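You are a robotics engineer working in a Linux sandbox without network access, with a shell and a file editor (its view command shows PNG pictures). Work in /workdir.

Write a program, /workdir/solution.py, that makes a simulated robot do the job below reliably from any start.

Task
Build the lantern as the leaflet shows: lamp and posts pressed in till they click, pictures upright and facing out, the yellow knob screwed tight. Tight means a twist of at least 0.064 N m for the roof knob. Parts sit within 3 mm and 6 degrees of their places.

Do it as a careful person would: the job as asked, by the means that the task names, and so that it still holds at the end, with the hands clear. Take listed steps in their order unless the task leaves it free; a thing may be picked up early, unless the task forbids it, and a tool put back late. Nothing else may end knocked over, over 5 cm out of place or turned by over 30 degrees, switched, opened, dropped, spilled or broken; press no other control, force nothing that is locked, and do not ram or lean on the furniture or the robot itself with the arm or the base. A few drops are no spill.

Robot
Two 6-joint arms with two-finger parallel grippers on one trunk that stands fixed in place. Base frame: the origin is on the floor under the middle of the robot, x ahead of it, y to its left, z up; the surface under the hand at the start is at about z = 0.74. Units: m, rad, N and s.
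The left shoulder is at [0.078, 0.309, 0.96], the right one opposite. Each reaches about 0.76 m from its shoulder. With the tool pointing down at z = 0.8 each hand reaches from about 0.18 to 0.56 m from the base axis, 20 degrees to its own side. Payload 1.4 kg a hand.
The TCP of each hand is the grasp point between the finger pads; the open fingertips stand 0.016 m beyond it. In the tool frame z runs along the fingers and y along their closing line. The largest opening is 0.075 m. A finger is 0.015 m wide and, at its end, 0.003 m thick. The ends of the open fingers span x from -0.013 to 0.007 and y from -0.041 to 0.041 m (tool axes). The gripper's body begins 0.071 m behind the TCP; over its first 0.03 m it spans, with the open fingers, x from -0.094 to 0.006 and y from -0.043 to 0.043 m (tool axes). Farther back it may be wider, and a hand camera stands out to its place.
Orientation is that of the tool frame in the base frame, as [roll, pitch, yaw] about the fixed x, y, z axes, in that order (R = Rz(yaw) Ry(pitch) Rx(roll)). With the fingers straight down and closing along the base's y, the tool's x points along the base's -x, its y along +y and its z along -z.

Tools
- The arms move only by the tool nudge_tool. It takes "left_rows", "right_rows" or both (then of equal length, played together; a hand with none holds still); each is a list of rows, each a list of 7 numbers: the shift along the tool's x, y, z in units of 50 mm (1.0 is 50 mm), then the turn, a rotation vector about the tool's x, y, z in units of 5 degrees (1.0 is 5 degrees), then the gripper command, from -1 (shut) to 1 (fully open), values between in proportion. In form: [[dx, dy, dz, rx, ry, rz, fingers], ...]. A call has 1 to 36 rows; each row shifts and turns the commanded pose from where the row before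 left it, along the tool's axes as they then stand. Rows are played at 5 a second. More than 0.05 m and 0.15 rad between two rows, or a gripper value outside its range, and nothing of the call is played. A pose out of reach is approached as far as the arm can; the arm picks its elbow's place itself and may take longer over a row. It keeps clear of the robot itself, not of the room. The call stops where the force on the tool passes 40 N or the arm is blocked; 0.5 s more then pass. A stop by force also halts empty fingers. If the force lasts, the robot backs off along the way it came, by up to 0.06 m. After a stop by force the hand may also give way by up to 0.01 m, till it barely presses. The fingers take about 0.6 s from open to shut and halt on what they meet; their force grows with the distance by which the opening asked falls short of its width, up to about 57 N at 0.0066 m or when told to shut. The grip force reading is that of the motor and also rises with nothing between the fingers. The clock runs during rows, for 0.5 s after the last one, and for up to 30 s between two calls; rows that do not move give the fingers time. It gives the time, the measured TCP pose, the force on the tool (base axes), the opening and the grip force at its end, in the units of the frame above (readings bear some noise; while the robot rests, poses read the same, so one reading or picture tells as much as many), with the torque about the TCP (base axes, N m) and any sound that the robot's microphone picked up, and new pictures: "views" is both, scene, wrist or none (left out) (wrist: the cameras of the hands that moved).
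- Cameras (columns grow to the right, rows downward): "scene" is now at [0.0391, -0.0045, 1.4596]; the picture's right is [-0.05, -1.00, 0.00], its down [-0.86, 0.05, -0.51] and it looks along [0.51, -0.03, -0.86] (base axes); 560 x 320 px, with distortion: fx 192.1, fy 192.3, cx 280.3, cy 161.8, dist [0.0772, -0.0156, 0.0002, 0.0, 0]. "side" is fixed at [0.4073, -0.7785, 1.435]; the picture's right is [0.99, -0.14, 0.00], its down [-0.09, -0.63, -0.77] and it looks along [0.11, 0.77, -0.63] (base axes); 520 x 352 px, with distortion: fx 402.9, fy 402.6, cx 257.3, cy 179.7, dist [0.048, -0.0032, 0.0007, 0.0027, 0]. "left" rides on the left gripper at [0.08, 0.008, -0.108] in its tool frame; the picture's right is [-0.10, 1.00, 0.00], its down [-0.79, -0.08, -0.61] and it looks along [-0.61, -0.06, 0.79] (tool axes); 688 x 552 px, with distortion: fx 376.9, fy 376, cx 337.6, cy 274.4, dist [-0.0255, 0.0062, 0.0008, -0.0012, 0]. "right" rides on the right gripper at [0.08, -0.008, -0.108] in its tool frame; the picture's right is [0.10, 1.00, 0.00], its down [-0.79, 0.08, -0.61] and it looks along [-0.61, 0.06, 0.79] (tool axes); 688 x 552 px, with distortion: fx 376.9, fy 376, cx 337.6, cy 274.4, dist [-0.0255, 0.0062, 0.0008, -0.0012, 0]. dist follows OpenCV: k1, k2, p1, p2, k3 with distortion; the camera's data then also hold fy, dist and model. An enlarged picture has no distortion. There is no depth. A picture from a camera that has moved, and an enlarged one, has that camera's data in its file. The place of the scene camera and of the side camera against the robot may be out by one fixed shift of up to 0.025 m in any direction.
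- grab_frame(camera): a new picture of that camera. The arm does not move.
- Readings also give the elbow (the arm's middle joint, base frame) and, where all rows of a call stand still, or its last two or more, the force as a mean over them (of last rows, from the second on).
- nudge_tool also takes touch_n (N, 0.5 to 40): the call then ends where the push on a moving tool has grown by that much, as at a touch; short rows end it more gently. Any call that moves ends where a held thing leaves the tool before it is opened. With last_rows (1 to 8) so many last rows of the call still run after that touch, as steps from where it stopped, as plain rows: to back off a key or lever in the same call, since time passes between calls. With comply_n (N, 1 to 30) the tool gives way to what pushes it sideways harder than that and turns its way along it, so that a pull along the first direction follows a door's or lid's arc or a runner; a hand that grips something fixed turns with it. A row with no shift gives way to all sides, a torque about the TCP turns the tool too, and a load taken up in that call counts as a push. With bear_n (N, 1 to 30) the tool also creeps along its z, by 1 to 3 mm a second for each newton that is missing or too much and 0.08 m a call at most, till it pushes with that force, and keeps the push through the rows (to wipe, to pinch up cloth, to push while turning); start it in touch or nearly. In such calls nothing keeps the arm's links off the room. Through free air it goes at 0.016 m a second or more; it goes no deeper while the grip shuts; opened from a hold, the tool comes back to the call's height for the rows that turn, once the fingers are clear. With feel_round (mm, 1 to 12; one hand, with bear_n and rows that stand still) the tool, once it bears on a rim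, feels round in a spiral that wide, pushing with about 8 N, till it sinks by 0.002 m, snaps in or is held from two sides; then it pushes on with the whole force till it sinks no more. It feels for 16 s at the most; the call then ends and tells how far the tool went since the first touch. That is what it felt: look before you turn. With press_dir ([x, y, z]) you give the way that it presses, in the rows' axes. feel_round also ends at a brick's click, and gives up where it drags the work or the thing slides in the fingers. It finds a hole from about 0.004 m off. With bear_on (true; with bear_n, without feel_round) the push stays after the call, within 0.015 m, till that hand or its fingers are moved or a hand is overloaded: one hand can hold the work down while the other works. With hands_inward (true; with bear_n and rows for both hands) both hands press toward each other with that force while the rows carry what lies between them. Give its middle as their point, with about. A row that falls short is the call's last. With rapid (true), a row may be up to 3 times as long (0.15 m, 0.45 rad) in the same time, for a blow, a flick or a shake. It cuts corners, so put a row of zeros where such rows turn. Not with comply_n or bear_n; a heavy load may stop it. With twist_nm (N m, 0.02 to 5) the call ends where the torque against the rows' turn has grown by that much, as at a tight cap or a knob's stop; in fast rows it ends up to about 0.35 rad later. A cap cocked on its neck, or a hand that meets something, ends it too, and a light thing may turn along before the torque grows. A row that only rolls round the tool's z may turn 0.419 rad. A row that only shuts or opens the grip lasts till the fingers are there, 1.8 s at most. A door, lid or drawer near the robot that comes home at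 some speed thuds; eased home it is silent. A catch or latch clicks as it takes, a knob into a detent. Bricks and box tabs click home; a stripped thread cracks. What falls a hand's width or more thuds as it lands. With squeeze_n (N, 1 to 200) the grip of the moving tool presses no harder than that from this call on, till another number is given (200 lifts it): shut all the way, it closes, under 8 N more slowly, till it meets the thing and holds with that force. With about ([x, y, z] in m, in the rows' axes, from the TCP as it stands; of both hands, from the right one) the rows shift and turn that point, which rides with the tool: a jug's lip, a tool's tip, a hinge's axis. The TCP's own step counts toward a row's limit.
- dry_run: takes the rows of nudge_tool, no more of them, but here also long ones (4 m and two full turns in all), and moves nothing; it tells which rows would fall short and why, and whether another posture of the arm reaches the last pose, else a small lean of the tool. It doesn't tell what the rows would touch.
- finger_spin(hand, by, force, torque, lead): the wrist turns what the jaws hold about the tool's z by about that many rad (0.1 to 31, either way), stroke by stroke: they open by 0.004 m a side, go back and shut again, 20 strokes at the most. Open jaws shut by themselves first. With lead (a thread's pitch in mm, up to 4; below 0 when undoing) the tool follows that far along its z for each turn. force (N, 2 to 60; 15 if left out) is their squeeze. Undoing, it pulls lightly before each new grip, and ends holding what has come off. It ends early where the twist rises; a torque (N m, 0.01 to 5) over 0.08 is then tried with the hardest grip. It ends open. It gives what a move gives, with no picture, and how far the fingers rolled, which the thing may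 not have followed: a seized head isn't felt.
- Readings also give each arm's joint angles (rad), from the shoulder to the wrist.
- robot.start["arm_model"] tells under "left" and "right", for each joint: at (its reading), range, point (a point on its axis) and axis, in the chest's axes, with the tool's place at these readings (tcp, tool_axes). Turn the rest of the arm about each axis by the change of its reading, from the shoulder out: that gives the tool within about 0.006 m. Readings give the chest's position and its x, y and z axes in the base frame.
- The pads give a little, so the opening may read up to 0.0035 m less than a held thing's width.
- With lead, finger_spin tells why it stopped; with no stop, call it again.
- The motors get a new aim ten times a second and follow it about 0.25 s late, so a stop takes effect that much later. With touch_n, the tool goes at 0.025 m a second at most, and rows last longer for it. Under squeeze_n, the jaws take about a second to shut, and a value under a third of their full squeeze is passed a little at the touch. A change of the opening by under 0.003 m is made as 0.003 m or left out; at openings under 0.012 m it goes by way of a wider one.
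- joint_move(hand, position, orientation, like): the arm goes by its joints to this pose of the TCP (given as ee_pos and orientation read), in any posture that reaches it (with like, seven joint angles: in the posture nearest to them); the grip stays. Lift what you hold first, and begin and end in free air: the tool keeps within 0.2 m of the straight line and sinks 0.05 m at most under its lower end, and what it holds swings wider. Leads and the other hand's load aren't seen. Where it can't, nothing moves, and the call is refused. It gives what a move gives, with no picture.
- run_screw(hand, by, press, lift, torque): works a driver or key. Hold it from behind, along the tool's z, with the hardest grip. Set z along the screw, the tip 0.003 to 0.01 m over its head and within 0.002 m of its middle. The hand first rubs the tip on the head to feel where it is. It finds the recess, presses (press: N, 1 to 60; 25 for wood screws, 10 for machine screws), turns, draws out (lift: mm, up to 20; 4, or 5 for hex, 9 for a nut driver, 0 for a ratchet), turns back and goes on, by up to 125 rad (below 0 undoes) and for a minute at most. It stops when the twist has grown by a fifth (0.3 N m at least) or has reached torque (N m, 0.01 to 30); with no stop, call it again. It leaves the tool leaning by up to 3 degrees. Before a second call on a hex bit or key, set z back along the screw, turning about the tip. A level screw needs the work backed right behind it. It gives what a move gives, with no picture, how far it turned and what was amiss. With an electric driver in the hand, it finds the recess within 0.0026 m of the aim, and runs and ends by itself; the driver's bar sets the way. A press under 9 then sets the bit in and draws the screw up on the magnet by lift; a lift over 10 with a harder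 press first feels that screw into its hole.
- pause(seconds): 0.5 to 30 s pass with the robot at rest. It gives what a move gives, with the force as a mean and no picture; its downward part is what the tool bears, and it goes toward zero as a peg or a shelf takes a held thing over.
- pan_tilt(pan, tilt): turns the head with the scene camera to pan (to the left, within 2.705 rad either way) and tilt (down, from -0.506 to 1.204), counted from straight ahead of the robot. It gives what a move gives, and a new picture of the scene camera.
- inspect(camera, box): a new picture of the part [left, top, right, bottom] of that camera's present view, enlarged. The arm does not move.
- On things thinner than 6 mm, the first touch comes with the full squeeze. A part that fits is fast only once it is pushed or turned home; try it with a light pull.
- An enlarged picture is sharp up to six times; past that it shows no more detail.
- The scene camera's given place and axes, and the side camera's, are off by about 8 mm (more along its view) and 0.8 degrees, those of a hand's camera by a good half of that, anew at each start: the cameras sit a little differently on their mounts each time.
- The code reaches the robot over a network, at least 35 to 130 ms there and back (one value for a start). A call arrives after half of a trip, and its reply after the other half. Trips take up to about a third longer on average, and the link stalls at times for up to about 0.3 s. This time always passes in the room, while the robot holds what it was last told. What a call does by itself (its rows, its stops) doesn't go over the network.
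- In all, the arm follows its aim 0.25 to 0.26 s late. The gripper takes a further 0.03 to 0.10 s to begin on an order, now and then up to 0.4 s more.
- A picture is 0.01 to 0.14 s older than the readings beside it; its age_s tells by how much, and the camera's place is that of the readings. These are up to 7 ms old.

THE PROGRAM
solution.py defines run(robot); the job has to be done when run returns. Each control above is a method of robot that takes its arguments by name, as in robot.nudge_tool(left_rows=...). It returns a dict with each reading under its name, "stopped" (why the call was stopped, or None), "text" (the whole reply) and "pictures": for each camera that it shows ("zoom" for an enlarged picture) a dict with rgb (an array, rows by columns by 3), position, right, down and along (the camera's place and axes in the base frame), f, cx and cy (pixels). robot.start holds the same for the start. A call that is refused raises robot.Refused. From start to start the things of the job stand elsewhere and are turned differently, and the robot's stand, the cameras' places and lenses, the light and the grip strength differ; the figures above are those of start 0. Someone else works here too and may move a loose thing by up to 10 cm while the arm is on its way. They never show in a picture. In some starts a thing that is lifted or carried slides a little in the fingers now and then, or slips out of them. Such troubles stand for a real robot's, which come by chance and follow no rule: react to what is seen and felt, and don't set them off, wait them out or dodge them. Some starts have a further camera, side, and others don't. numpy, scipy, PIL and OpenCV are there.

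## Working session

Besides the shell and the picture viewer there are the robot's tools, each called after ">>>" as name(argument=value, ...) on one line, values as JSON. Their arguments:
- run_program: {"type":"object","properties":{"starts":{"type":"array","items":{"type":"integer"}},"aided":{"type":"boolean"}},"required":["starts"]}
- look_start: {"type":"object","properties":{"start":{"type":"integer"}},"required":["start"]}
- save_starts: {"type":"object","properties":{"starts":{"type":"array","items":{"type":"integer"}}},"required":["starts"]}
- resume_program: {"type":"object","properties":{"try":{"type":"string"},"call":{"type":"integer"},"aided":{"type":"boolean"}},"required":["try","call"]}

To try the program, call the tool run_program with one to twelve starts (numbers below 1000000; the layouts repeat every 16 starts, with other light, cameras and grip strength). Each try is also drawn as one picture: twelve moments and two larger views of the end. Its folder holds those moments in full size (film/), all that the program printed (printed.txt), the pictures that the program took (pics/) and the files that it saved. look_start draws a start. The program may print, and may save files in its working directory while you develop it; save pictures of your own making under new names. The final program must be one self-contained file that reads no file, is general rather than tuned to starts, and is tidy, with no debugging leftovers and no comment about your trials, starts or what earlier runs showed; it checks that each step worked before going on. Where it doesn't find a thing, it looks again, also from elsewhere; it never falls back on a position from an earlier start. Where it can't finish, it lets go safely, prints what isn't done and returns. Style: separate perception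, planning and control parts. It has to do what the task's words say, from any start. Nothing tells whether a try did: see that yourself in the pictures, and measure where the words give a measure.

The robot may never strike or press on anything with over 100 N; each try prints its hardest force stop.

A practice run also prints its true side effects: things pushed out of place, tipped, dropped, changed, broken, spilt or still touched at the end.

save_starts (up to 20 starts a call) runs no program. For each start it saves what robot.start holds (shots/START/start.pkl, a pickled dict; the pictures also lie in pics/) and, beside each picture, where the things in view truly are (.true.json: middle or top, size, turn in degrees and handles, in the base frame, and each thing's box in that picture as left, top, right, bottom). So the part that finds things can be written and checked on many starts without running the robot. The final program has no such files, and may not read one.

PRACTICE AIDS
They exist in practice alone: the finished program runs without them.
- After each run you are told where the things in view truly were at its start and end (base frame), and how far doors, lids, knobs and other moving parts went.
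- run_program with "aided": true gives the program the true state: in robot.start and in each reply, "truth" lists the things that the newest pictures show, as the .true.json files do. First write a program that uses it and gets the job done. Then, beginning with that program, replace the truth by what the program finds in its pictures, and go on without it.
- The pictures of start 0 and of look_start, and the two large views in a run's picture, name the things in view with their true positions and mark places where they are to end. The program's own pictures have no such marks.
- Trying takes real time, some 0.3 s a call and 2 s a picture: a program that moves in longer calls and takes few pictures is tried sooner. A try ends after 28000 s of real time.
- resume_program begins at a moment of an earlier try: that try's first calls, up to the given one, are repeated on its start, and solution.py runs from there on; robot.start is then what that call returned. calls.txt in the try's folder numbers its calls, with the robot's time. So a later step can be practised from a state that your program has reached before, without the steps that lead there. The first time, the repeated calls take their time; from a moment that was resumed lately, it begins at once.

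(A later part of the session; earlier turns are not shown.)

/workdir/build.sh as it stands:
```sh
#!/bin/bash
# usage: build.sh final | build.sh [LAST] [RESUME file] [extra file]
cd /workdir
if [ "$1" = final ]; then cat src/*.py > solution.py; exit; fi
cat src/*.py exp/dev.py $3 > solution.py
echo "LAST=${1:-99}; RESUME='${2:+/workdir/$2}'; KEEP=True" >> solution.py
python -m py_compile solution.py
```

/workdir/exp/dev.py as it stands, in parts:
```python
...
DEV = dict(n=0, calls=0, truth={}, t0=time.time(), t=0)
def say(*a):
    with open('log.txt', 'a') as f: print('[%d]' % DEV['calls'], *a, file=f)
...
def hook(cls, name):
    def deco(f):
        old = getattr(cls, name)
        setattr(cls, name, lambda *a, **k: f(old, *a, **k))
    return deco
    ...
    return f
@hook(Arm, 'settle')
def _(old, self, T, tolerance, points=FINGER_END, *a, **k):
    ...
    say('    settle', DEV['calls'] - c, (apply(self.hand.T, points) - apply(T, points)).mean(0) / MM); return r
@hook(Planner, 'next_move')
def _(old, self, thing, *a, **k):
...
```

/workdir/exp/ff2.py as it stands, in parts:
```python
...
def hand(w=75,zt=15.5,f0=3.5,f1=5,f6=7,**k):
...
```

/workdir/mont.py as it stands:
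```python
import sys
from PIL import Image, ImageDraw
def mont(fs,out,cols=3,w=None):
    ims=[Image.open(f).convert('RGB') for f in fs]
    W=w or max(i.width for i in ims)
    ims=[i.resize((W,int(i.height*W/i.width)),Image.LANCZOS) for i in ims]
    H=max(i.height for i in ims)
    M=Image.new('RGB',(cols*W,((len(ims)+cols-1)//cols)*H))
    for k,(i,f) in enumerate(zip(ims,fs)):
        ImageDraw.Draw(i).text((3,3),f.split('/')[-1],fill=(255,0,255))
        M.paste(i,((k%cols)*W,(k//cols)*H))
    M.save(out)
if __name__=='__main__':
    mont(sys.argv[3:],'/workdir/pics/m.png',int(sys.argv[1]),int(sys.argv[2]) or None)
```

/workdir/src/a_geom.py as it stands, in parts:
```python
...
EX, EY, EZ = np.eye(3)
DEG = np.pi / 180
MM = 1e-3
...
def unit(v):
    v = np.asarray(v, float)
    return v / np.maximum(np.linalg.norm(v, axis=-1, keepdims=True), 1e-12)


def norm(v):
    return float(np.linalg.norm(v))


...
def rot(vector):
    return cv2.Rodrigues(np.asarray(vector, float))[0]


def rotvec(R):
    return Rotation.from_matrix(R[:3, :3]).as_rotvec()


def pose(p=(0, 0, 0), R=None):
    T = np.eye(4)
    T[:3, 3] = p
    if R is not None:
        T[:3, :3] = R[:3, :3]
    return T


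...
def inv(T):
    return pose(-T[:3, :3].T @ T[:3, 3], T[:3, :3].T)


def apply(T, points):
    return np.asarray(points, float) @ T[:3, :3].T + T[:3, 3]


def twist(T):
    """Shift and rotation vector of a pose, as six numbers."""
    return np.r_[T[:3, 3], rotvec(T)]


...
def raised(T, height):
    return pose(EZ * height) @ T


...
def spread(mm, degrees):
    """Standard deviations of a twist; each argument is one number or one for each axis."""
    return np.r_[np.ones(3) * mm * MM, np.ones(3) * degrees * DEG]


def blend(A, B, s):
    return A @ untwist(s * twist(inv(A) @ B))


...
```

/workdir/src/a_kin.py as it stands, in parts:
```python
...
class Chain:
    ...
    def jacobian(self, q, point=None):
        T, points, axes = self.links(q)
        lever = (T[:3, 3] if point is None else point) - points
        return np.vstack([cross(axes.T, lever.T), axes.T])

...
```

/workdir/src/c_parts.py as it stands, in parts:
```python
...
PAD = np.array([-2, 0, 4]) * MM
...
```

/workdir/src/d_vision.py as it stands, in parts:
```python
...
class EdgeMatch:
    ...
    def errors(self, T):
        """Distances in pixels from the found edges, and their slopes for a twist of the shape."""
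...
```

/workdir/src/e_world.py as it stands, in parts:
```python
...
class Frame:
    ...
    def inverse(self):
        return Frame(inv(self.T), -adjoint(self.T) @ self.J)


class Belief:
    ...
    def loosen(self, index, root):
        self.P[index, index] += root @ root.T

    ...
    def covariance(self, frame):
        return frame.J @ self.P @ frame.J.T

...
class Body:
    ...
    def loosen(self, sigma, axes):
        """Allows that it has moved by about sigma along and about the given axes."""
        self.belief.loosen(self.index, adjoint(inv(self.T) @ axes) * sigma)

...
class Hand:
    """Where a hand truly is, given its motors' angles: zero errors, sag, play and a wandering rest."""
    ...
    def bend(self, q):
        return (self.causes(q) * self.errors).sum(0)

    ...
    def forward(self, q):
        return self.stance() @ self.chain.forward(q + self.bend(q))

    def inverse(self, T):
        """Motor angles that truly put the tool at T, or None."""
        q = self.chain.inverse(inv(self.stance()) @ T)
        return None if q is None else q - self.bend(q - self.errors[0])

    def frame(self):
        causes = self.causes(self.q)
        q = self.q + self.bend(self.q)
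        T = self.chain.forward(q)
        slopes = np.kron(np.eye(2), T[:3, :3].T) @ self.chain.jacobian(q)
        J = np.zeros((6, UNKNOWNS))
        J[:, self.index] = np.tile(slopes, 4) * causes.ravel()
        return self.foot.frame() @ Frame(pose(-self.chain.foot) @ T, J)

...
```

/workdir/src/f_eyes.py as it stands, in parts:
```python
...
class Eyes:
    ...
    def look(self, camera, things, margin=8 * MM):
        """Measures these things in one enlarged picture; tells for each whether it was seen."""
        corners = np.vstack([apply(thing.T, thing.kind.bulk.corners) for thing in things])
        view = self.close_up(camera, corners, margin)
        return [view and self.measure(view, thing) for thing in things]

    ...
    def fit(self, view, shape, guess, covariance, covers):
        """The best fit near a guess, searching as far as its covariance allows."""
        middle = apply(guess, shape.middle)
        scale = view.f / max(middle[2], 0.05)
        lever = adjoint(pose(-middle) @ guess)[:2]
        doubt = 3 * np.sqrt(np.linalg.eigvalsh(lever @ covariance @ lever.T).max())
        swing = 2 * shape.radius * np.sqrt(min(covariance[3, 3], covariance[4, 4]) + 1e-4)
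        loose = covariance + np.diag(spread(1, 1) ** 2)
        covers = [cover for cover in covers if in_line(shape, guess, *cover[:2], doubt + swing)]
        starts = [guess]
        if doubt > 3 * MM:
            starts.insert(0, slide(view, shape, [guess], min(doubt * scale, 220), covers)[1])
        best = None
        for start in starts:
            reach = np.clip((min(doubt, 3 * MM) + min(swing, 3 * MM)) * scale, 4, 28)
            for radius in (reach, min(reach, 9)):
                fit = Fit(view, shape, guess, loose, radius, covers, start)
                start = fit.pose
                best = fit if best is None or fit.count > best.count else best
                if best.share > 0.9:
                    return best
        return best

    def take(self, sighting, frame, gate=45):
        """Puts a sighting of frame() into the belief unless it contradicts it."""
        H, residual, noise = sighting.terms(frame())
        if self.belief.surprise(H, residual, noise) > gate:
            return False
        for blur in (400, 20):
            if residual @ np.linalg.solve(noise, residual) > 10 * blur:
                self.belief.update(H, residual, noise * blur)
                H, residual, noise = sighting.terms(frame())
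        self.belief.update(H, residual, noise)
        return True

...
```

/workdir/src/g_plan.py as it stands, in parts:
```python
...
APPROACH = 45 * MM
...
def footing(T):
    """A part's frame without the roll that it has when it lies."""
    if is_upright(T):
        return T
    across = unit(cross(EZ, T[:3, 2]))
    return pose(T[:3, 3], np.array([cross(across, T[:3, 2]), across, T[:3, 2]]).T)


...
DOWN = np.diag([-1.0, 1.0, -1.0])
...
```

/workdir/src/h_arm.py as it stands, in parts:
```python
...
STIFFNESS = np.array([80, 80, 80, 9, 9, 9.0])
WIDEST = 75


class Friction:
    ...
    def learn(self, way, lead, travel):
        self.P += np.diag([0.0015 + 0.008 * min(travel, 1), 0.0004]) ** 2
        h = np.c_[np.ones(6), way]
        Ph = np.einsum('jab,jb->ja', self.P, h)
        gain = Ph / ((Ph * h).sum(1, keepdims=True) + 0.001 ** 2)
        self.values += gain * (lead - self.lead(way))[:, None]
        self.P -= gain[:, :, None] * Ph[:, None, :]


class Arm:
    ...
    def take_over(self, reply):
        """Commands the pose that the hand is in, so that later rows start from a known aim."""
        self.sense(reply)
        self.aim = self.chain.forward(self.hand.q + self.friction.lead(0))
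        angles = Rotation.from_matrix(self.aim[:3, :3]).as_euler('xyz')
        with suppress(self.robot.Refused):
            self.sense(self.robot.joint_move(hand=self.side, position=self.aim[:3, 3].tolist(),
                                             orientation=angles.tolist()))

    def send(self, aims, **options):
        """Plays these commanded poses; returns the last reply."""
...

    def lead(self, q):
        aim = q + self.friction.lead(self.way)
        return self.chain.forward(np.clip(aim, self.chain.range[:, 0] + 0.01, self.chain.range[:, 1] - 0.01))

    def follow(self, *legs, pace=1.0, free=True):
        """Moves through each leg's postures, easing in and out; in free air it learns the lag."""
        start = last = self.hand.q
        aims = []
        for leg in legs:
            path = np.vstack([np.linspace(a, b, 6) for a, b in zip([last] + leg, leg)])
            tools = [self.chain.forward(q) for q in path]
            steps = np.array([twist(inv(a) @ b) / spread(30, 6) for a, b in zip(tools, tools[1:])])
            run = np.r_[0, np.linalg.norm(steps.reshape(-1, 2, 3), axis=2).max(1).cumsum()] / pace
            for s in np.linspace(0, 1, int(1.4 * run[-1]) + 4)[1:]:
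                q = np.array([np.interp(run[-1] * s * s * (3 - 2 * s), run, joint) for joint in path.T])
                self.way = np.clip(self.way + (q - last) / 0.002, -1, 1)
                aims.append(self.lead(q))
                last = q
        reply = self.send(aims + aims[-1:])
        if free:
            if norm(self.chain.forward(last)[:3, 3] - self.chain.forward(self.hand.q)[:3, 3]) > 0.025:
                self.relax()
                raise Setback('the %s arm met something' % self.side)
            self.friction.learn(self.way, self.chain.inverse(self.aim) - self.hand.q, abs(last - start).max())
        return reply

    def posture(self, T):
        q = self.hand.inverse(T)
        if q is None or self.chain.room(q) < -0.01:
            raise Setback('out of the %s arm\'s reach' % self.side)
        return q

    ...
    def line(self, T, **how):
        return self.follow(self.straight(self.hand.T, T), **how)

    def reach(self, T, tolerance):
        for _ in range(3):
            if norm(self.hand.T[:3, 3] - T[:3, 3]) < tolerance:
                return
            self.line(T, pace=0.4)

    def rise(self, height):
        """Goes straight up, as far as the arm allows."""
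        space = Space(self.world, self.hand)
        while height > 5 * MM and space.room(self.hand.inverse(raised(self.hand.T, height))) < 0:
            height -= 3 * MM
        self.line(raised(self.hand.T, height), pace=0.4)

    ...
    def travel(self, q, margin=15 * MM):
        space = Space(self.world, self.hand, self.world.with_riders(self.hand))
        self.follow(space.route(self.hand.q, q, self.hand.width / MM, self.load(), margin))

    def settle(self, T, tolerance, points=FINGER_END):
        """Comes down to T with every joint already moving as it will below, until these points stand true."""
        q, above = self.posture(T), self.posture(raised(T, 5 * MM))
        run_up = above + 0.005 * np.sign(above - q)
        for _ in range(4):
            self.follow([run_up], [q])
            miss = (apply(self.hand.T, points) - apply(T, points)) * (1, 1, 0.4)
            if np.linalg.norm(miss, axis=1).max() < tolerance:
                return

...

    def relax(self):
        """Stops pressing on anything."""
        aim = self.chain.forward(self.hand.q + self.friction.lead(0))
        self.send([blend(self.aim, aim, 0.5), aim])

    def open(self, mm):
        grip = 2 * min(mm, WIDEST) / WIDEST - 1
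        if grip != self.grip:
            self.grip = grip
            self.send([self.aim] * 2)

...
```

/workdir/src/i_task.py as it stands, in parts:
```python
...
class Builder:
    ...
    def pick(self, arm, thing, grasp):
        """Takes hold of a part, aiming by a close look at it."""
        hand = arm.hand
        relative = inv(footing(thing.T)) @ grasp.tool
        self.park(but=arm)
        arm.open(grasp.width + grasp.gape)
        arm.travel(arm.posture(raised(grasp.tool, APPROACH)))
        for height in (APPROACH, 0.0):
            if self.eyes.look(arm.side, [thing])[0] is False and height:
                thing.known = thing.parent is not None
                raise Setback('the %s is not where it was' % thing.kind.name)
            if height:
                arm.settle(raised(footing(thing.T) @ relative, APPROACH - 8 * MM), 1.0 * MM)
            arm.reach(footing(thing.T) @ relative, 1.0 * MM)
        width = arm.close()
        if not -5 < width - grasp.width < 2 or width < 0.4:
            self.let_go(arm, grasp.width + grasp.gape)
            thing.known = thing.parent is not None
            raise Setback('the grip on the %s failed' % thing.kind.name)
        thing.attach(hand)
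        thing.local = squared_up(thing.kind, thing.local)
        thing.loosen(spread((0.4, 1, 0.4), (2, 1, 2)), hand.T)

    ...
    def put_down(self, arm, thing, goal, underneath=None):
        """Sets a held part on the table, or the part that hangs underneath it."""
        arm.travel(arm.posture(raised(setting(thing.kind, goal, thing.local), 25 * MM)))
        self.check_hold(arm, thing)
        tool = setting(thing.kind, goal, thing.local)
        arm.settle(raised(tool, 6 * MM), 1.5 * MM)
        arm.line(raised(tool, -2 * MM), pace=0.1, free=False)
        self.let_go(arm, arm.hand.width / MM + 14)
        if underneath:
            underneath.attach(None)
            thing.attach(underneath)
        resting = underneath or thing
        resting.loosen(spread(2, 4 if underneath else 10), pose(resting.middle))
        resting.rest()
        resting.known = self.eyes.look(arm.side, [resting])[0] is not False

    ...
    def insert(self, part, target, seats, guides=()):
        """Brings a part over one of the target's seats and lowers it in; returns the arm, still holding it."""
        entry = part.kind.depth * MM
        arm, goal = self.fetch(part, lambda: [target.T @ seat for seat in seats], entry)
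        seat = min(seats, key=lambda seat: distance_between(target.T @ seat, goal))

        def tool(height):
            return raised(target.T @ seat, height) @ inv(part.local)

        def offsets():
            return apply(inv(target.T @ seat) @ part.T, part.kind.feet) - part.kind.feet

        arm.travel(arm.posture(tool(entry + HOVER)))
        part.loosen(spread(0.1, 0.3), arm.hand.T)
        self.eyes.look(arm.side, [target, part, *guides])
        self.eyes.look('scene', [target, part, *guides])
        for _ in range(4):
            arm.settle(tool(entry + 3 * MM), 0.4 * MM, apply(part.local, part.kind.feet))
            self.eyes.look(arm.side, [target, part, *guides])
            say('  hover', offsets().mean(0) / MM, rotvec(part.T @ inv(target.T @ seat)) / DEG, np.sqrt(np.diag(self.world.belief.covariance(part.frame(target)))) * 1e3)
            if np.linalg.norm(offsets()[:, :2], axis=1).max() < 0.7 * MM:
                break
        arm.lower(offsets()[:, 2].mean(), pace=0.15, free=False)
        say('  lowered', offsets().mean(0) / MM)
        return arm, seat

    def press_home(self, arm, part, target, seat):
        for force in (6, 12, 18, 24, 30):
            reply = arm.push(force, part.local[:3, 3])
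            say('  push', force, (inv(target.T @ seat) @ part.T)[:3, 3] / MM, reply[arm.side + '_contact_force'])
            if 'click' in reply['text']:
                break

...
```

View /workdir/pics/m.png

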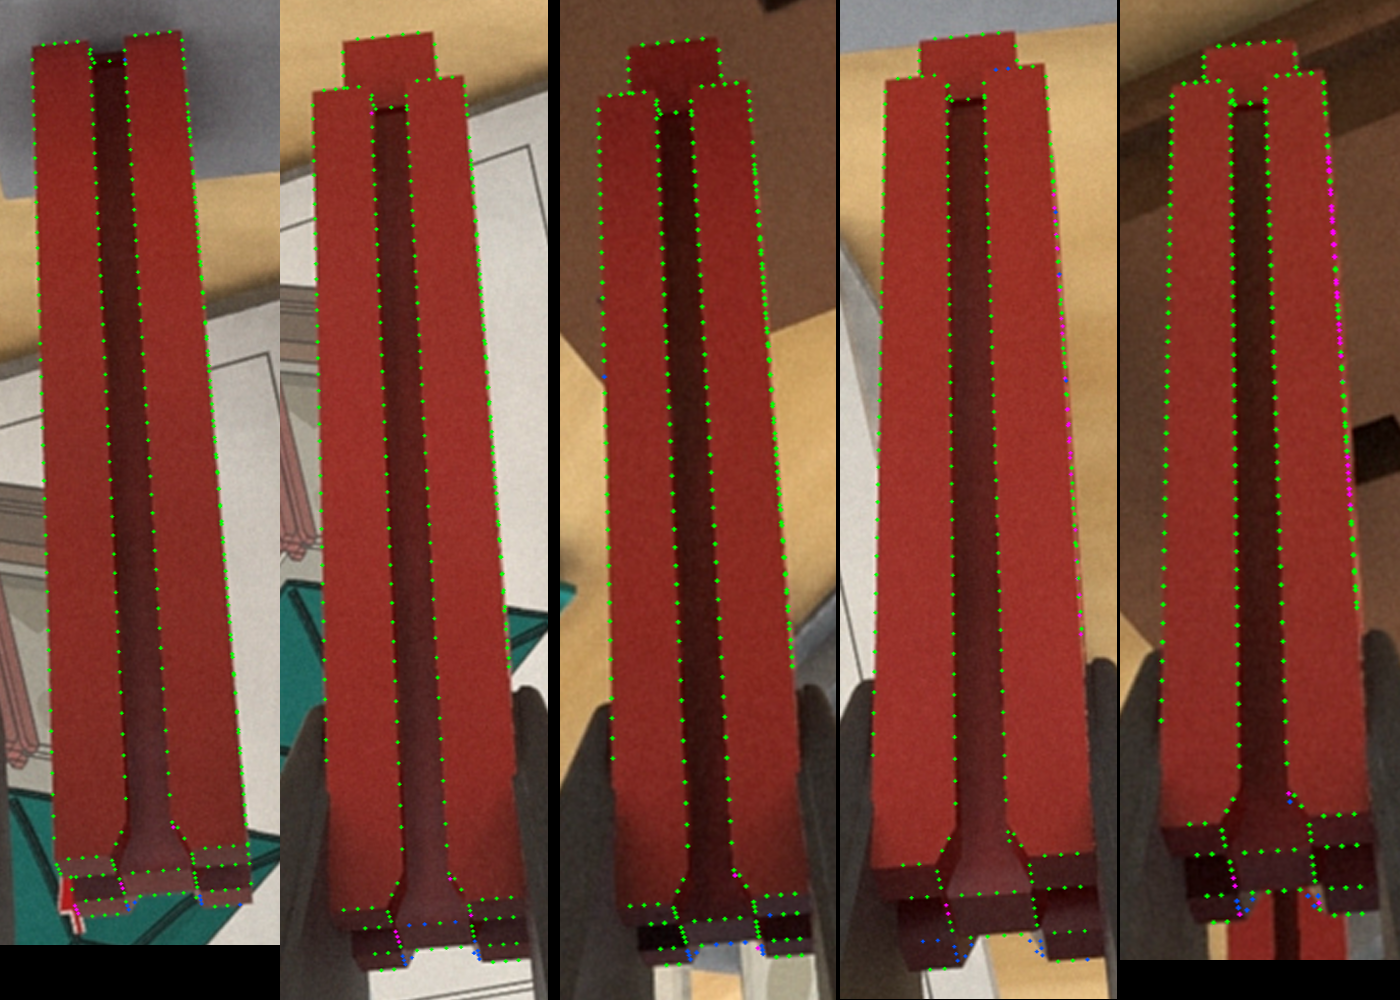

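```bash
cd /workdir && cat > exp/ed.py <<'EOF'
def sub(path, old, new, count=1):
    p='/workdir/'+path; s=open(p).read()
    assert s.count(old)>=1, 'missing: '+old[:60]
    assert count!=1 or s.count(old)==1, 'ambiguous: '+old[:60]
    open(p,'w').write(s.replace(old,new))
def between(path, a, b, new):
    p='/workdir/'+path; s=open(p).read()
    assert s.count(a)==1, 'start: '+a
    i=s.index(a); j=s.index(b,i+1) if b else len(s)
    open(p,'w').write(s[:i]+new+s[j:])
EOF
python - <<'EOF'
exec(open('/workdir/exp/ed.py').read())
between('src/f_eyes.py',"        best = None\n        for start in starts:","    def take(self",'''        reach = np.clip((min(doubt, 3 * MM) + min(swing, 3 * MM)) * scale, 4, 28)
        refine = partial(Fit, view, shape, guess, loose, covers=covers)
        fits = [refine(reach, start=start) for start in starts]
        fits += [refine(min(reach, 9), start=fit.pose) for fit in fits if fit.share < 0.9]
        best = max(fits, key=lambda fit: fit.count)
        depths = [refine(4.5, start=pose(unit(best.pose[:3, 3]) * step * MM) @ best.pose) for step in (-2.5, 2.5)]
        return max(depths + [best], key=lambda fit: fit.count + 3 * (fit is best))

''')
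sub('src/e_world.py','''    def frame(self):
        causes = self.causes(self.q)''','''    def jacobian(self, point):
        """How a point of the tool truly moves, and how the tool turns, with each joint."""
        q = self.q + self.bend(self.q)
        return np.kron(np.eye(2), self.foot.T[:3, :3]) @ self.chain.jacobian(q, apply(self.chain.forward(q), point))

    def frame(self):
        causes = self.causes(self.q)''')
sub('src/h_arm.py',"0.001 ** 2)","0.004 ** 2)")
sub('src/h_arm.py',"[0.0015 + 0.008 * min(travel, 1), 0.0004]","[0.0005 + 0.002 * min(travel, 1), 0.0004]")
sub('src/h_arm.py',"WIDEST = 75\n","NEAR_ENOUGH = np.array([0.7, 0.3, 0.3, 1.5, 8, 10]) * 1e-3\nWIDEST = 75\n")
between('src/h_arm.py',"    def reach(self","    def rise(self","")
between('src/h_arm.py',"    def settle(self","    def relax(self",'''    def inch(self, T, point=PAD):
        """One small step: each joint's aim goes on by what the joint lacks; true enough joints are left alone."""
        q, here = self.hand.q, self.hand.T
        weight = np.repeat([1.0, 0.05], 3)
        rows = self.hand.jacobian(point) * weight[:, None]
        miss = np.r_[apply(T, point) - apply(here, point), rotvec(T @ inv(here))] * weight
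        moving = np.ones(6, bool)
        for _ in range(3):
            lack = np.linalg.lstsq(rows * moving, miss, rcond=None)[0]
            moving &= abs(lack) > NEAR_ENOUGH
        self.way = np.where(moving, np.sign(lack), self.way)
        lag, least = self.lag(), self.friction.lead(0.6 * self.way)
        lag = np.where(moving & (self.way * (least - lag) > 0), least, lag)
        self.ease(self.chain.forward(q + lack * moving + lag))

    def settle(self, T, tolerance, point=PAD, steps=5):
        """Inches toward T until this point of the tool stands true."""
        for _ in range(steps):
            if norm((apply(self.hand.T, point) - apply(T, point)) * (1, 1, 0.5)) < tolerance:
                return
            self.inch(T, point)

    def sink(self, depth, point):
        """Lowers a held part gently; tells how far it went before something held it up."""
        start, gone, stalls = self.hand.T, 0.0, 0
        while gone < depth - 0.5 * MM and stalls < 4:
            if stalls < 2:
                self.inch(raised(start, -gone - 2 * MM), point)
            else:
                self.push(2.0 * stalls - 1, point)
            before, gone = gone, (apply(start, point) - apply(self.hand.T, point))[2]
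            stalls = stalls + 1 if gone - before < (1 if stalls < 2 else 1.5) * MM else 0
        return gone

    def lower(self, height, **how):
        """Goes straight down from where it stands."""
        return self.line(raised(self.hand.T, -height), **how)

    def push(self, force, point):
        """Presses down at a point of the tool, whatever the joints' friction takes."""
        return self.ease(self.lead(self.hand.q - force * self.hand.jacobian(point)[2] / STIFFNESS))

''')
between('src/h_arm.py',"        aim = self.chain.forward(self.hand.q + self.friction.lead(0))\n        self.send(","    def open(","        self.ease(self.chain.forward(self.hand.q + self.friction.lead(0)))\n\n")
sub('src/h_arm.py',"    def lead(self, q):",'''    def ease(self, aim):
        return self.send([blend(self.aim, aim, s) for s in (0.3, 0.7, 0.93, 1)])

    def lag(self):
        aim = self.chain.inverse(self.aim)
        return self.friction.lead(self.way) if aim is None else aim - self.hand.q

    def lead(self, q):''')
sub('src/h_arm.py',"self.chain.inverse(self.aim) - self.hand.q, abs","self.lag(), abs")
sub('src/i_task.py','''                arm.settle(raised(footing(thing.T) @ relative, APPROACH - 8 * MM), 1.0 * MM)
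            arm.reach(footing(thing.T) @ relative, 1.0 * MM)''','''                arm.settle(raised(footing(thing.T) @ relative, APPROACH - 8 * MM), 1.2 * MM)
                arm.line(raised(footing(thing.T) @ relative, 4 * MM), pace=0.3)
            arm.settle(footing(thing.T) @ relative, 0.8 * MM)''')
sub('src/i_task.py',"arm.settle(raised(tool, 6 * MM), 1.5 * MM)","arm.settle(raised(tool, 8 * MM), 2 * MM)")
between('src/i_task.py',"        for _ in range(4):\n            arm.settle(tool(entry + 3","        return arm, seat",'''        for height in (8, 3, 2, 2, 2, 2):
            foot = apply(part.local, part.kind.feet.mean(0))
            arm.settle(tool(entry + height * MM), (1 if height > 3 else 0.4) * MM, foot)
            self.eyes.look(arm.side, [target, part, *guides])
            say('  hover', offsets().mean(0) / MM, rotvec(part.T @ inv(target.T @ seat)) / DEG, np.sqrt(np.diag(self.world.belief.covariance(part.frame(target)))) * 1e3)
            if height < 4 and np.linalg.norm(offsets()[:, :2], axis=1).max() < 0.7 * MM:
                break
        gone = arm.sink(min(offsets()[:, 2].mean(), 16 * MM), foot)
        say('  lowered', gone / MM, offsets().mean(0) / MM)
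        target.loosen(spread((1, 1, 0), (0, 0, 1)), target.T)
        part.loosen(spread(0.3, 1), arm.hand.T)
        self.eyes.look(arm.side, [target, part, *guides])
        say('  seen', offsets().mean(0) / MM)
''')
sub('src/i_task.py',"            if 'click' in reply['text']:",'''            target.loosen(spread((1, 1, 0), (0, 0, 1)), target.T)
            part.loosen(spread(0.5, 1), arm.hand.T)
            self.world.belief.loosen(slice(arm.hand.index.stop - 6, arm.hand.index.stop), np.diag(3 * Hand.WANDER))
            self.eyes.look(arm.side, [target, part])
            say('  seen', (inv(target.T @ seat) @ part.T)[:3, 3] / MM, twist(part.local) / spread(1, 1), arm.hand.errors[3] * 1e3)
            if 'click' in reply['text']:''')
between('exp/dev.py',"@hook(Arm, 'settle')","@hook(Planner",'''@hook(Arm, 'inch')
def _(old, self, T, point=PAD, *a, **k):
    q = self.hand.q; r = old(self, T, point, *a, **k)
    if VERBOSE: say('      inch', (apply(self.hand.T, point) - apply(T, point)) / MM, rotvec(self.hand.T @ inv(T)) / DEG, 'dq', (self.hand.q - q) * 1e3, 'lag', (self.lag() * 1e3).round().astype(int))
    return r
@hook(Arm, 'push')
def _(old, self, force, point, *a, **k):
    T = self.hand.T; r = old(self, force, point, *a, **k)
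    if VERBOSE: say('      push', force, (apply(self.hand.T, point) - apply(T, point)) / MM)
    return r
VERBOSE = True
@hook(Arm, 'settle')
def _(old, self, T, tolerance, point=PAD, *a, **k):
    c = DEV['calls']; r = old(self, T, tolerance, point, *a, **k)
    say('    settle', DEV['calls'] - c, (apply(self.hand.T, point) - apply(T, point)) / MM); return r
''')
EOF
./build.sh 5
```

```text
(no output)
```

>>> run_program(starts=[0], aided=true)

```text
start 0: the program ran to its end; ended at 181 s after 109 calls; force stops 0; side effects: ln lamp is still touched; picture: runs/017_start0/film.png
truly, at the start (base frame, m): lantern base middle [0.39, -0.094, 0.753], turned 53.0 degrees; picture panel middle [0.5, -0.28, 0.789], turned -90.0 degrees; picture panel middle [0.56, -0.28, 0.789], turned -90.0 degrees; picture panel middle [0.5, -0.39, 0.789], turned -90.0 degrees; picture panel middle [0.56, -0.39, 0.789], turned -90.0 degrees; lantern roof middle [0.356, -0.31, 0.772], turned -94.0 degrees; corner post middle [0.53, 0.195, 0.798], turned -90.0 degrees; corner post middle [0.53, 0.145, 0.798], turned -90.0 degrees; corner post middle [0.53, 0.095, 0.798], turned -90.0 degrees; corner post middle [0.53, 0.045, 0.798], turned -90.0 degrees; candle lamp middle [0.374, 0.146, 0.758], turned -130.0 degrees; roof knob middle [0.608, 0.269, 0.752], turned 148.0 degrees
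truly, at the end (base frame, m): lantern base middle [0.39, -0.094, 0.753], turned 53.0 degrees; picture panel middle [0.5, -0.28, 0.789], turned -90.0 degrees; picture panel middle [0.56, -0.28, 0.789], turned -90.0 degrees; picture panel middle [0.5, -0.39, 0.789], turned -90.0 degrees; picture panel middle [0.56, -0.39, 0.789], turned -90.0 degrees; lantern roof middle [0.356, -0.31, 0.772], turned -94.0 degrees; corner post middle [0.53, 0.195, 0.798], turned -90.0 degrees; corner post middle [0.53, 0.145, 0.798], turned -90.0 degrees; corner post middle [0.53, 0.095, 0.798], turned -90.0 degrees; corner post middle [0.53, 0.045, 0.798], turned -90.0 degrees; candle lamp middle [0.383, -0.091, 0.824], turned 141.0 degrees; roof knob middle [0.608, 0.269, 0.752], turned 148.0 degrees; leaflet middle [0.73, -0.107, 0.873], turned -74.0 degrees
Traceback (most recent call last):
  File "solution.py", line 2047, in run
    else: step()
          ~~~~^^
  File "solution.py", line 1887, in press_lamp
    self.put_down(arm, lamp, pose(self.planner.site, rot(EZ * yaw_of(move.goal))) @ BASE.rests[0], base)
    ~~~~~~~~~~~~~^^^^^^^^^^^^^^^^^^^^^^^^^^^^^^^^^^^^^^^^^^^^^^^^^^^^^^^^^^^^^^^^^^^^^^^^^^^^^^^^^^^^^^^
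  File "solution.py", line 1778, in put_down
    arm.travel(arm.posture(raised(setting(thing.kind, goal, thing.local), 25 * MM)))
    ~~~~~~~~~~^^^^^^^^^^^^^^^^^^^^^^^^^^^^^^^^^^^^^^^^^^^^^^^^^^^^^^^^^^^^^^^^^^^^^^
  File "solution.py", line 1579, in travel
    self.follow(space.route(self.hand.q, q, self.hand.width / MM, self.load(), margin))
                ~~~~~~~~~~~^^^^^^^^^^^^^^^^^^^^^^^^^^^^^^^^^^^^^^^^^^^^^^^^^^^^^^^^^^^
  File "solution.py", line 1179, in route
    raise Setback('no free way for the %s arm' % self.hand.side)
<run_path>.Setback: no free way for the left arm
END real 171s cpu 13s
```

```bash
cd /workdir && sed -n '/STEP 2/,$p' runs/017_start0/log.txt | grep -v "TRUTH.*\(panel\|post\|leaf\|roof\)" | cut -c1-170
```

```text
[33] STEP 2 the lamp real 64s
[34]     v025 scene base ok 0.98/307 [10] [ 0.9 -0.5 -2.2] [ 0.3  0.3 -0. ]
[35]     v026 scene lamp ok 0.99/69 [1] [0.2 0.2 0.5] [1.9 2.9 0.1]
[35]   PLAN lamp from [373.8 144.3 758.3] left w38 c=1.2 tilt 34 yaw -130 -> [391.7 -97.8 765.6]  0.1s
[39]     v027 left lamp ok 0.97/83 [7] [-1.3  2.1  4. ] [ 0.5 -0.7 -0. ]
[40]       inch [-0.6 -0.1  0.4] [-0.3  0.1 -0.2] dq [  6.   18.2   5.1 -21.1  11.9   1.1] lag [ 4 19 -2 -6 15 -7]
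[40]     settle 1 [-0.6 -0.1  0.4]
[42]       inch [-0.  -1.   0.6] [-0.1 -0.2  0.1] dq [ -4.8   9.3  -2.5 -10.9  -1.6   1.8] lag [ -3  13 -10  -8  11  -2]
[43]       inch [ 0.3 -0.2 -0.8] [-0.  -0.4  0.1] dq [-1.4  4.5  0.6 -6.7  2.8  0.1] lag [-6 10  1 -1  8 -2]
[43]     settle 2 [ 0.3 -0.2 -0.8]
[44]     v028 left lamp ok 0.92/76 [2] [-0.6  1.2  0.8] [-0.3 -0.3  0.2]
[45]       inch [-0.7  0.9 -1.4] [ 0.3 -0.1 -0.1] dq [-0.7 -1.7  7.8  0.3  0.3 -1.7] lag [-6 -8 -4 12  8  0]
[46]       inch [-0.8  1.  -0.7] [ 0.5  0.  -0.1] dq [-0.   0.1 -2.8  8.3  0.1  0.1] lag [ -6 -11  -9   9   8   0]
[47]       inch [ 1.  -0.5 -0.1] [ 0.  -0.6 -0.1] dq [ -0.4  -2.3   0.3 -10.8   2.1   0. ] lag [ -6 -11 -10   3   6  -1]
[48]       inch [1.3 1.3 0.3] [ 0.2 -0.3  0.2] dq [ 0.4 -0.2 -1.5  6.8 -0.2 -0.5] lag [  3 -11  -8   6   6   0]
[49]       inch [-0.9  1.3 -0.5] [ 0.5 -0.1 -0.1] dq [5.3 1.5 2.7 2.  0.3 0.1] lag [  3 -13   0   4   6   0]
[49]     settle 5 [-0.9  1.3 -0.5]
[53]     v029 left lamp ok 0.99/67 [1] [-0.3 -0.1  1.1] [-1.4 -1.4  0.2]
[56]     v030 left base ok 0.96/224 [9] [-1.7  0.7  0.9] [-0.6  0.  -0.2]
[56]     v031 left lamp ok 0.84/56 [3] [-0.1 -0.3  0.1] [-0.1  0.1 -0.7]
[57]     v032 scene base ok 0.99/115 [4] [ 0.2 -0.  -0.4] [0.3 0.4 0. ]
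[57]     v033 scene lamp NOT SEEN 0.00/0 [] [0. 0. 0.] [0. 0. 0.]
[58]       inch [ 0.3 -0.3  0.9] [-0.1  0.1  0.1] dq [  3.6  11.4   5.1 -21.8  10.1  14.1] lag [ 2 14  2 -9  8  3]
[58]     settle 1 [ 0.3 -0.3  0.9]
[59]     v034 left base ok 0.88/218 [2] [-0.5 -0.1  0.2] [-0.  -0.1 -0.1]
[59]     v035 left lamp ok 0.91/61 [1] [-0.  -0.2  0. ] [-0.1  0.  -0.6]
[59]   hover [ 0.6  0.2 17.8] [-0.1  0.2 -0.2] [ 0.6  0.2  0.1  4.7  6.1 14.6]
[60]       inch [ 0.   0.2 -0.7] [ 0.1  0.4 -0.2] dq [  0.4  17.3  -0.2 -12.1  -0.4   0.1] lag [  2  12   7 -17   8   3]
[61]       inch [ 0.6 -0.   0. ] [-0.2  0.  -0.3] dq [ -0.3  -1.1   5.8 -13.5   0.1  -2. ] lag [  2  -9   5 -11   8   5]
[62]       inch [ 1.  -0.2  0.4] [-0.3 -0.  -0.3] dq [-0.5  0.  -0.  -0.   0.  -0.1] lag [  4  -9 -12  15   8   5]
[63]       inch [-0.8  1.6 -1.7] [ 0.3  0.4 -0.3] dq [ 0.9 -0.2 -0.3 13.8  0.   0.3] lag [  4 -10 -12   6   8   5]
[64]       inch [ 0.8  0.1 -0.2] [-0.2  0.1 -0.2] dq [ -0.7   0.9  -0.4 -11.4   0.2  -0.2] lag [  5 -11 -12   1   8   5]
[64]     settle 5 [ 0.8  0.1 -0.2]
[65]     v036 left base ok 0.79/211 [1] [ 0.7 -0.4  0.7] [-0.1 -0.1 -0. ]
[65]     v037 left lamp ok 0.78/52 [1] [-0.   0.   0.1] [-0.4 -0.  -0.2]
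[65]   hover [-0.3  0.4 11.1] [-0.1  0.2 -0.3] [ 0.5  0.2  0.1  4.3  5.9 13.7]
[66]       inch [-0.1 -0.5  2.3] [-0.1 -0.1 -0.1] dq [ 0.7  0.5  0.6 -2.6 -0.2 -0.1] lag [  4  12 -13  -5   8   5]
[67]       inch [ 0.2 -0.6 -0. ] [-0.1 -0.1 -0. ] dq [-0.3  6.8 -0.5 -7.1  0.1  0.2] lag [  4  10 -12  -1   8   5]
[68]       inch [ 0.3 -0.8  1.7] [-0.2 -0.2 -0. ] dq [ 0.2  1.3  0.3 -3.8  0.1 -0.1] lag [ 4 14 -1  0  8  5]
[69]       inch [ 0.3 -1.3  1.7] [-0.3 -0.2 -0.1] dq [ 0.7  2.  -0.3 -3.5  0.3  0.2] lag [ 3 16 -1  3  7  5]
[70]       push 3.0 [-0.8  0.2 -0.6]
[71]       push 5.0 [-0.1  0.5 -0.9]
[71]   lowered 3.8279953914861498 [-0.3 -0.5  7.3]
[72]     v038 left base ok 0.75/202 [7] [-1.5  0.7 -2.2] [ 0.2  0.3 -0.3]
[72]     v039 left lamp ok 0.78/50 [0] [ 0.1 -0.1  0.1] [-0.4  0.2 -0.5]
[72]   seen [ 1.3 -0.3  9.5]
[76]     v040 left base ok 0.92/110 [2] [ 0.4 -0.6  1.4] [-0.2 -0.3  0.2]
[76]     v041 left lamp NOT SEEN 0.34/21 [] [-1.7 -0.2 -4.1] [ 1.7 -1.1  0. ]
[76]   left at [ 2.6  0.4 11.4] 1.2174193212566118 -0.16632288492542566
[76] STEP 3 room to build real 127s
[76] STEP 4 the lamp's click real 127s
[76]   PLAN lamp from [392.  -99.4 793.9] left w38 c=1.0 tilt -21 yaw -38 -> [ 321.7 -112.   777.4]  0.1s
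[79]     v042 left lamp ok 0.84/54 [60, 38] [-5.6  2.9 -3.7] [ -1.9 -13.    0.7]
[80]       inch [-7.3 18.5 -1. ] [-0.4  0.9  1.4] dq [  59.1 -230.6  537.4 -475.1  168.5   17.5] lag [  7 -18   5  -7   9   4]
[81]       inch [-3.5  1.1 -0.1] [-0.2  0.   0.1] dq [ 18.3  50.5 -85.2  23.2   9.8 -12.1] lag [  3  18 -27  24   9  -6]
[82]       inch [-0.6 -2.   0.6] [ 0.   0.1 -0.1] dq [ -5.9  15.6 -31.5  18.   -1.   -5.4] lag [ -3  15 -19  19  10  -1]
[83]       inch [ 1.6 -0.4 -0.9] [-0.  -0.1  0.2] dq [-4.4 -0.2  6.7 -6.2  2.8 -0.2] lag [ -4 -12   2  -2   7  -1]
[84]       inch [-1.5  4.9 -5.5] [0.9 0.5 0.2] dq [ 3.9 -1.1 14.9  2.4 -0.4 -1.7] lag [  0 -16  -9  12   7   1]
[84]     settle 5 [-1.5  4.9 -5.5]
[86]       inch [ 1.2 -0.9  1.5] [-0.1 -0.5 -0.1] dq [  1.    4.8   9.  -24.6   0.6  -1.1] lag [ 3 14  5 -8 -4  3]
[87]       inch [-1.3  2.6 -2.1] [ 0.6  0.  -0.1] dq [ 0.1  2.7  3.7  6.  -0.1  0.1] lag [  4  14 -13   9  -4   3]
[88]       inch [-0.9 -0.7 -0.8] [ 0.1 -0.2 -0.2] dq [ 2.5 -1.1 -3.4 -4.3 -1.9  1.2] lag [  3  -8 -16  -3  -2   1]
[89]       inch [-1.4 -0.8 -0.4] [ 0.2 -0.2 -0.2] dq [-3.5 -0.7 -1.4  0.6  1.8 -0.2] lag [ -4  -9 -16  14  -4   2]
[90]       inch [-0.7 -0.2 -0.5] [ 0.3 -0.2 -0.2] dq [-1.6  0.2  0.2 -0.1 -0.  -1.1] lag [ -6  -9 -17  14  -4   3]
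[90]     settle 5 [-0.7 -0.2 -0.5]
[91]     v043 left lamp ok 0.93/55 [11] [-0.2  1.1 -1. ] [-2.4 -2.6  0.4]
[92]       inch [-1.2  1.4 -4.4] [ 0.3  0.6 -0.6] dq [  -2.2  -24.9   94.2 -115.    -1.8    1.6] lag [ -4 -22   3  -8  -2   1]
[93]       inch [ 2.1 -0.8  1.5] [-0.5 -0.2 -0.3] dq [  3.1 -10.   -0.5 -10.4   3.3   1.3] lag [  1 -19 -10   2  10   0]
[94]       inch [ 0.3 -0.3  0.7] [-0.1 -0.1 -0.4] dq [ 3.7  2.2 -0.5  5.1  3.7  0. ] lag [  1   7 -11  14   6   0]
[94]     settle 3 [ 0.3 -0.3  0.7]
[97]       push 6 [-1.7  0.2 -2. ]
[97]   push 6 [-3.9 -1.5  7.4] [1.3, -0.9, 6.0]
[98]     v044 left base ok 0.75/179 [0] [ 0.2 -1.4  0.6] [-0.3 -0.1 -0.3]
[98]     v045 left lamp ok 1.00/36 [0] [-0.2  0.   0.7] [-0.3 -0.4 -0.1]
[98]   seen [-4.6 -0.8  7.5] [   4.3   -0.1   19.9   -0.4 -160.3    0.1] [-0.1 -0.7 -3.2 -0.  -1.3 -2.3]
[99]       push 12 [-2.   1.1 -2.3]
[99]   push 12 [-6.8 -1.2  5.3] [0.4, 0.8, 12.5]
[100]     v046 left base ok 0.74/178 [1] [-2.1  1.1 -2.3] [ 0.3  0.5 -0.2]
[100]     v047 left lamp ok 0.97/35 [0] [-0.2  0.2  0.1] [ 0.  -0.1 -0. ]
[100]   seen [-4.7 -0.8  7.6] [   4.4   -0.1   19.8   -0.3 -160.3    0.2] [-0.4 -2.6 -5.4 -4.6  2.9 -2.6]
[101]       push 18 [-1.5  0.6 -2. ]
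[101]   push 18 [-6.3 -1.3  5.6] [0.4, 1.9, 18.1]
[102]     v048 left base ok 0.74/180 [1] [-1.6  0.6 -2. ] [ 0.3  0.3 -0.1]
[102]     v049 left lamp ok 0.97/35 [0] [-0.2  0.1  0.1] [-0.1  0.  -0. ]
[102]   seen [-4.8 -0.8  7.6] [   4.4   -0.1   19.7   -0.3 -160.3    0.1] [-1.1 -4.8 -7.4 -6.8  5.5 -2.3]
[103]       push 24 [-2.8  3.  -5.2]
[103]   push 24 [-8.8 -0.2  2.4] [0.0, 0.2, 22.8]
[104]     v050 left base ok 0.74/171 [6] [-3.   3.3 -5.2] [ 0.6  0.5 -0.2]
[104]     v051 left lamp ok 0.94/34 [0] [-0.2  0.2  0.1] [ 0.  -0.1  0.1]
[104]   seen [-4.7 -0.9  7.6] [   4.5   -0.1   19.6   -0.4 -160.4    0.2] [ -1.5 -10.3 -14.2  -9.5   7.   -2.5]
[105]       push 30 [-1.8  1.2 -4.2]
[105]   push 30 [-6.8 -1.1  3.4] [1.0, 0.6, 28.0]
[106]     v052 left base ok 0.75/166 [5] [-1.9  1.3 -4.2] [ 0.5  0.3 -0.2]
[106]     v053 left lamp ok 0.97/35 [0] [-0.2  0.2  0.2] [ 0.  -0.2  0.1]
[106]   seen [-4.7 -0.9  7.7] [   4.5   -0.    19.5   -0.5 -160.5    0.5] [ -2.5 -15.6 -19.   -9.2   8.6  -1.3]
[109]     v054 left base NOT SEEN 0.07/17 [] [ 0.2  1.3 -2.3] [ 3.2 -0.1 -2.1]
[109]     v055 left lamp ok 0.94/34 [0] [ 0.1 -0.2 -0.1] [-0.1 -0.1  0. ]
[109]   base under lamp [-12.8  -2.  -19.1  -5.8  18.3  -1.4]
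[109]   SETBACK no free way for the left arm
```

```bash
cd /workdir && sed -n '58,64p' runs/017_start0/calls.txt | cut -c1-400; cat exp/x1.py; cat exp/ff2.py | head -30; ls runs/017_start0/*.pkl
```

```text
58 116.4 s nudge_tool
59 116.5 s grab_frame
60 118.1 s nudge_tool
61 119.5 s nudge_tool
62 120.9 s nudge_tool
63 122.3 s nudge_tool
64 123.7 s nudge_tool
def extra(b):
    arm=b.arms[b.world.hands['left']]; h=arm.hand; ch=arm.chain
    r=b.robot.dry_run(left_rows=[[0,0,0,0,0,0,1]]); say({k:v for k,v in r.items()})
    r=b.robot.dry_run(left_rows=[[0,0,0,0,0,0,1],[-20,0,0,0,0,0,1]]); say({k:v for k,v in r.items()})
    for p,yaw,tilt in (((.33,-.09,.88),-50,20),((.40,.25,.88),0,0)):
        T=pose(p,rot(EZ*yaw*DEG)@rot(-EY*tilt*DEG)@DOWN); tip=apply(inv(T),np.array(p)-EZ*.09)
        arm.travel(arm.posture(T)); A=arm.aim; qa=ch.inverse(A)
        band=np.array([6,14,8,9,11,7])*1e-3
        dith=lambda amps,sg:[ch.forward(qa+band*sg*a*(-1)**i) for i,a in enumerate(amps)]+[A,A]
        for i in range(10):
            if i in (5,8):
                arm.sense(b.robot.joint_move(hand='left',position=A[:3,3].tolist(),orientation=Rotation.from_matrix(A[:3,:3]).as_euler('xyz').tolist())); say('jm',(qa-h.q)*1e3)
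            arm.send(dith(np.linspace(2.5,.5,12),np.array([1,1,-1,1,1,1])))
            say((qa-h.q)*1e3,(apply(ch.forward(h.q),tip)-apply(A,tip))*1e3)
__name__='x'
exec(open('/workdir/exp/ff.py').read())
from scipy.spatial import cKDTree
DZ=[0,12,27,38,48,56]
def hand(w=75,zt=15.5,f0=3.5,f1=5,f6=7,**k):
    S=[]
    f=[f1+(f6-f1)*d/56 for d in DZ]
    sec=[[(x,y,zt-d) for x in (k[f'e{i}'],f[i]) for y in (w/2+k['gap']+k['toe']*d/56,w/2+k[f't{i}'])] for i,d in enumerate(DZ)]
    for s in (-1,1):
        for a,b in zip(sec,sec[1:]): S.append(Solid(np.array(a+b)*(1,s,1),'dark'))
    for so in S: so.edges=[e for e in so.edges if abs(e[0][2]-e[1][2])>1e-6 or e[0][2]>(zt-2.1)*MM]
    S.append(Solid(block((-94,6),100,(-100,zt-75))))
    return Shape(S,spacing=1.5*MM)
d=dict(gap=0,toe=1,zt=14.5,f1=7.2,f6=8)
for i,(e,t) in enumerate(zip([-3.5,-14,-27,-39,-54,-75],[2.7,4.8,7.5,12,16,19])): d[f'e{i}']=e; d[f't{i}']=t
groups=[dict(G=g,C=cov(4.5,.45),views=[(x[0],75)]) for x,g in zip(D,G)]
for run in ('2','18'):
    s,lg=pickle.load(open(f'runs/006_start{run}/log.pkl','rb'))
    for c in ('left','right'):
        R=[s]+[r for t,sd,_,r in lg if t=='fing' and sd==c]
        vs=[(View(c,r['pictures'][c]),round(r[c+'_width']*1e3,1)) for r in R]; print([w for v,w in vs])
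        vs=[x for x in vs if x[1]>5]
        groups.append(dict(G=inv(vs[0][0].pose)@read_pose(s,c),C=cov(4.5,.45),views=vs))
for tag,a,b,c in log:
    if c is not None and len(groups)!=38:
        v=View('left',c); groups.append(dict(G=inv(v.pose)@read_pose(a,'right'),C=cov(15,5),views=[(v,75)],side=1))
sh=hand(**d)
for g in groups:
    v=g['views'][0][0]; sc,T=slide(v,sh,[g['G']],90 if 'side' in g else 35); g['T']=Fit(v,sh,g['G'],g['C'],14,start=T).pose
keys=list(d)
runs/017_start0/fits.pkl
runs/017_start0/state_17.pkl
runs/017_start0/state_33.pkl
runs/017_start0/state_76.pkl
```

```bash
cd /workdir && python mont.py 3 460 runs/017_start0/v036* runs/017_start0/v037* runs/017_start0/v038* runs/017_start0/v041* runs/017_start0/v042* runs/017_start0/v044*
```

```text
(no output)
```

View /workdir/pics/m.png

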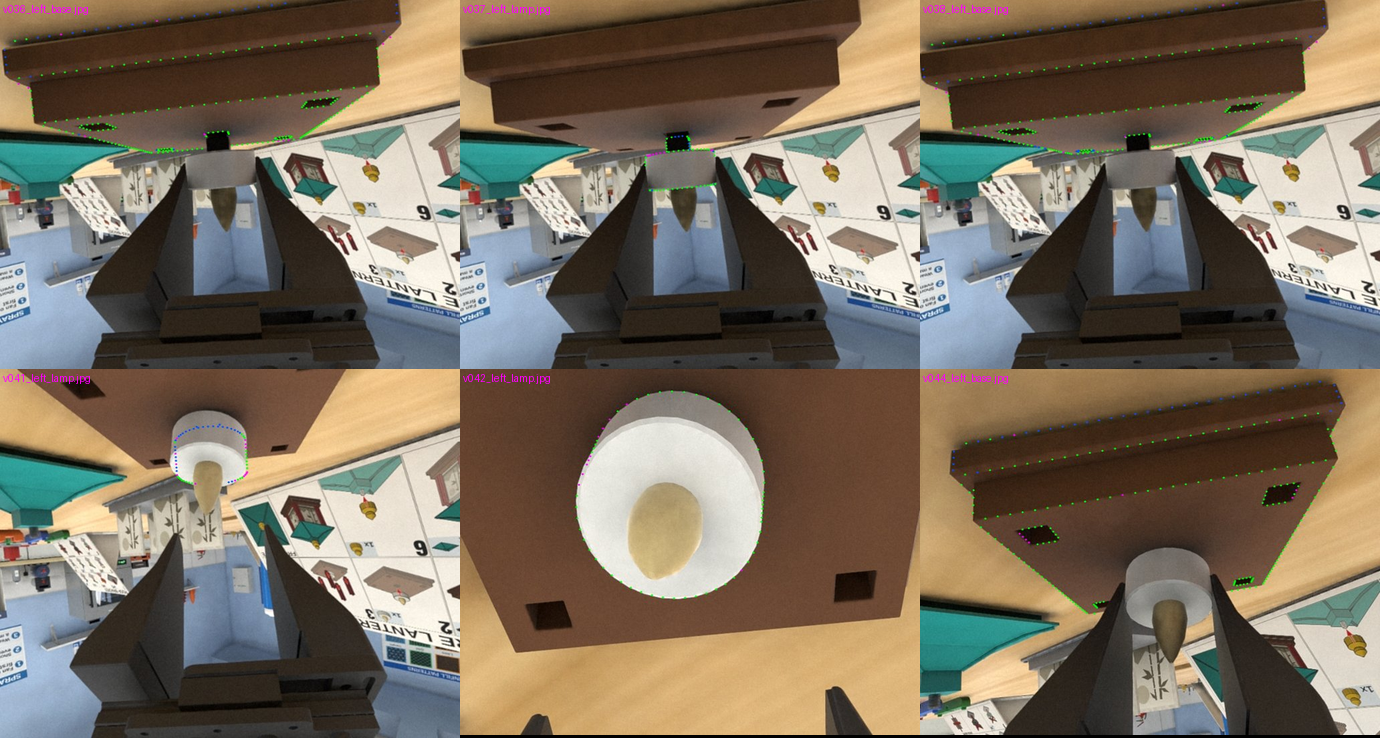

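```bash
cd /workdir && cat > exp/x1.py <<'EOF'
def extra(b):
    arm=b.arms[b.world.hands['left']]; h=arm.hand; ch=arm.chain
    T=pose((.36,-.05,.88),rot(EZ*-50*DEG)@rot(-EY*35*DEG)@DOWN)
    arm.travel(arm.posture(T)); qa=ch.inverse(arm.aim); q0=qa.copy()
    def go(j,d,prof=(0.3,0.7,0.93,1,1,1)):
        qa[j]+=d*1e-3; A=ch.forward(qa); q=h.q
        r=arm.send([blend(arm.aim,A,s) for s in prof])
        tau=ch.jacobian(h.q).T@np.r_[r.get('left_mean force',r['left_contact_force']),r['left_moment']]
        say('J%d %+3d'%(j+1,d),'dq',(h.q-q)*1e3,'lag',((qa-h.q)*1e3).round().astype(int),'byF',(-tau/STIFFNESS*1e3).round().astype(int))
    for d in [4]*10+[-4]*12: go(3,d)
    for d in [2]*12+[-2]*14: go(2,d)
    for d in [2]*10: go(0,d)
EOF
./build.sh 2 runs/017_start0/state_33.pkl exp/x1.py
```

```text
(no output)
```

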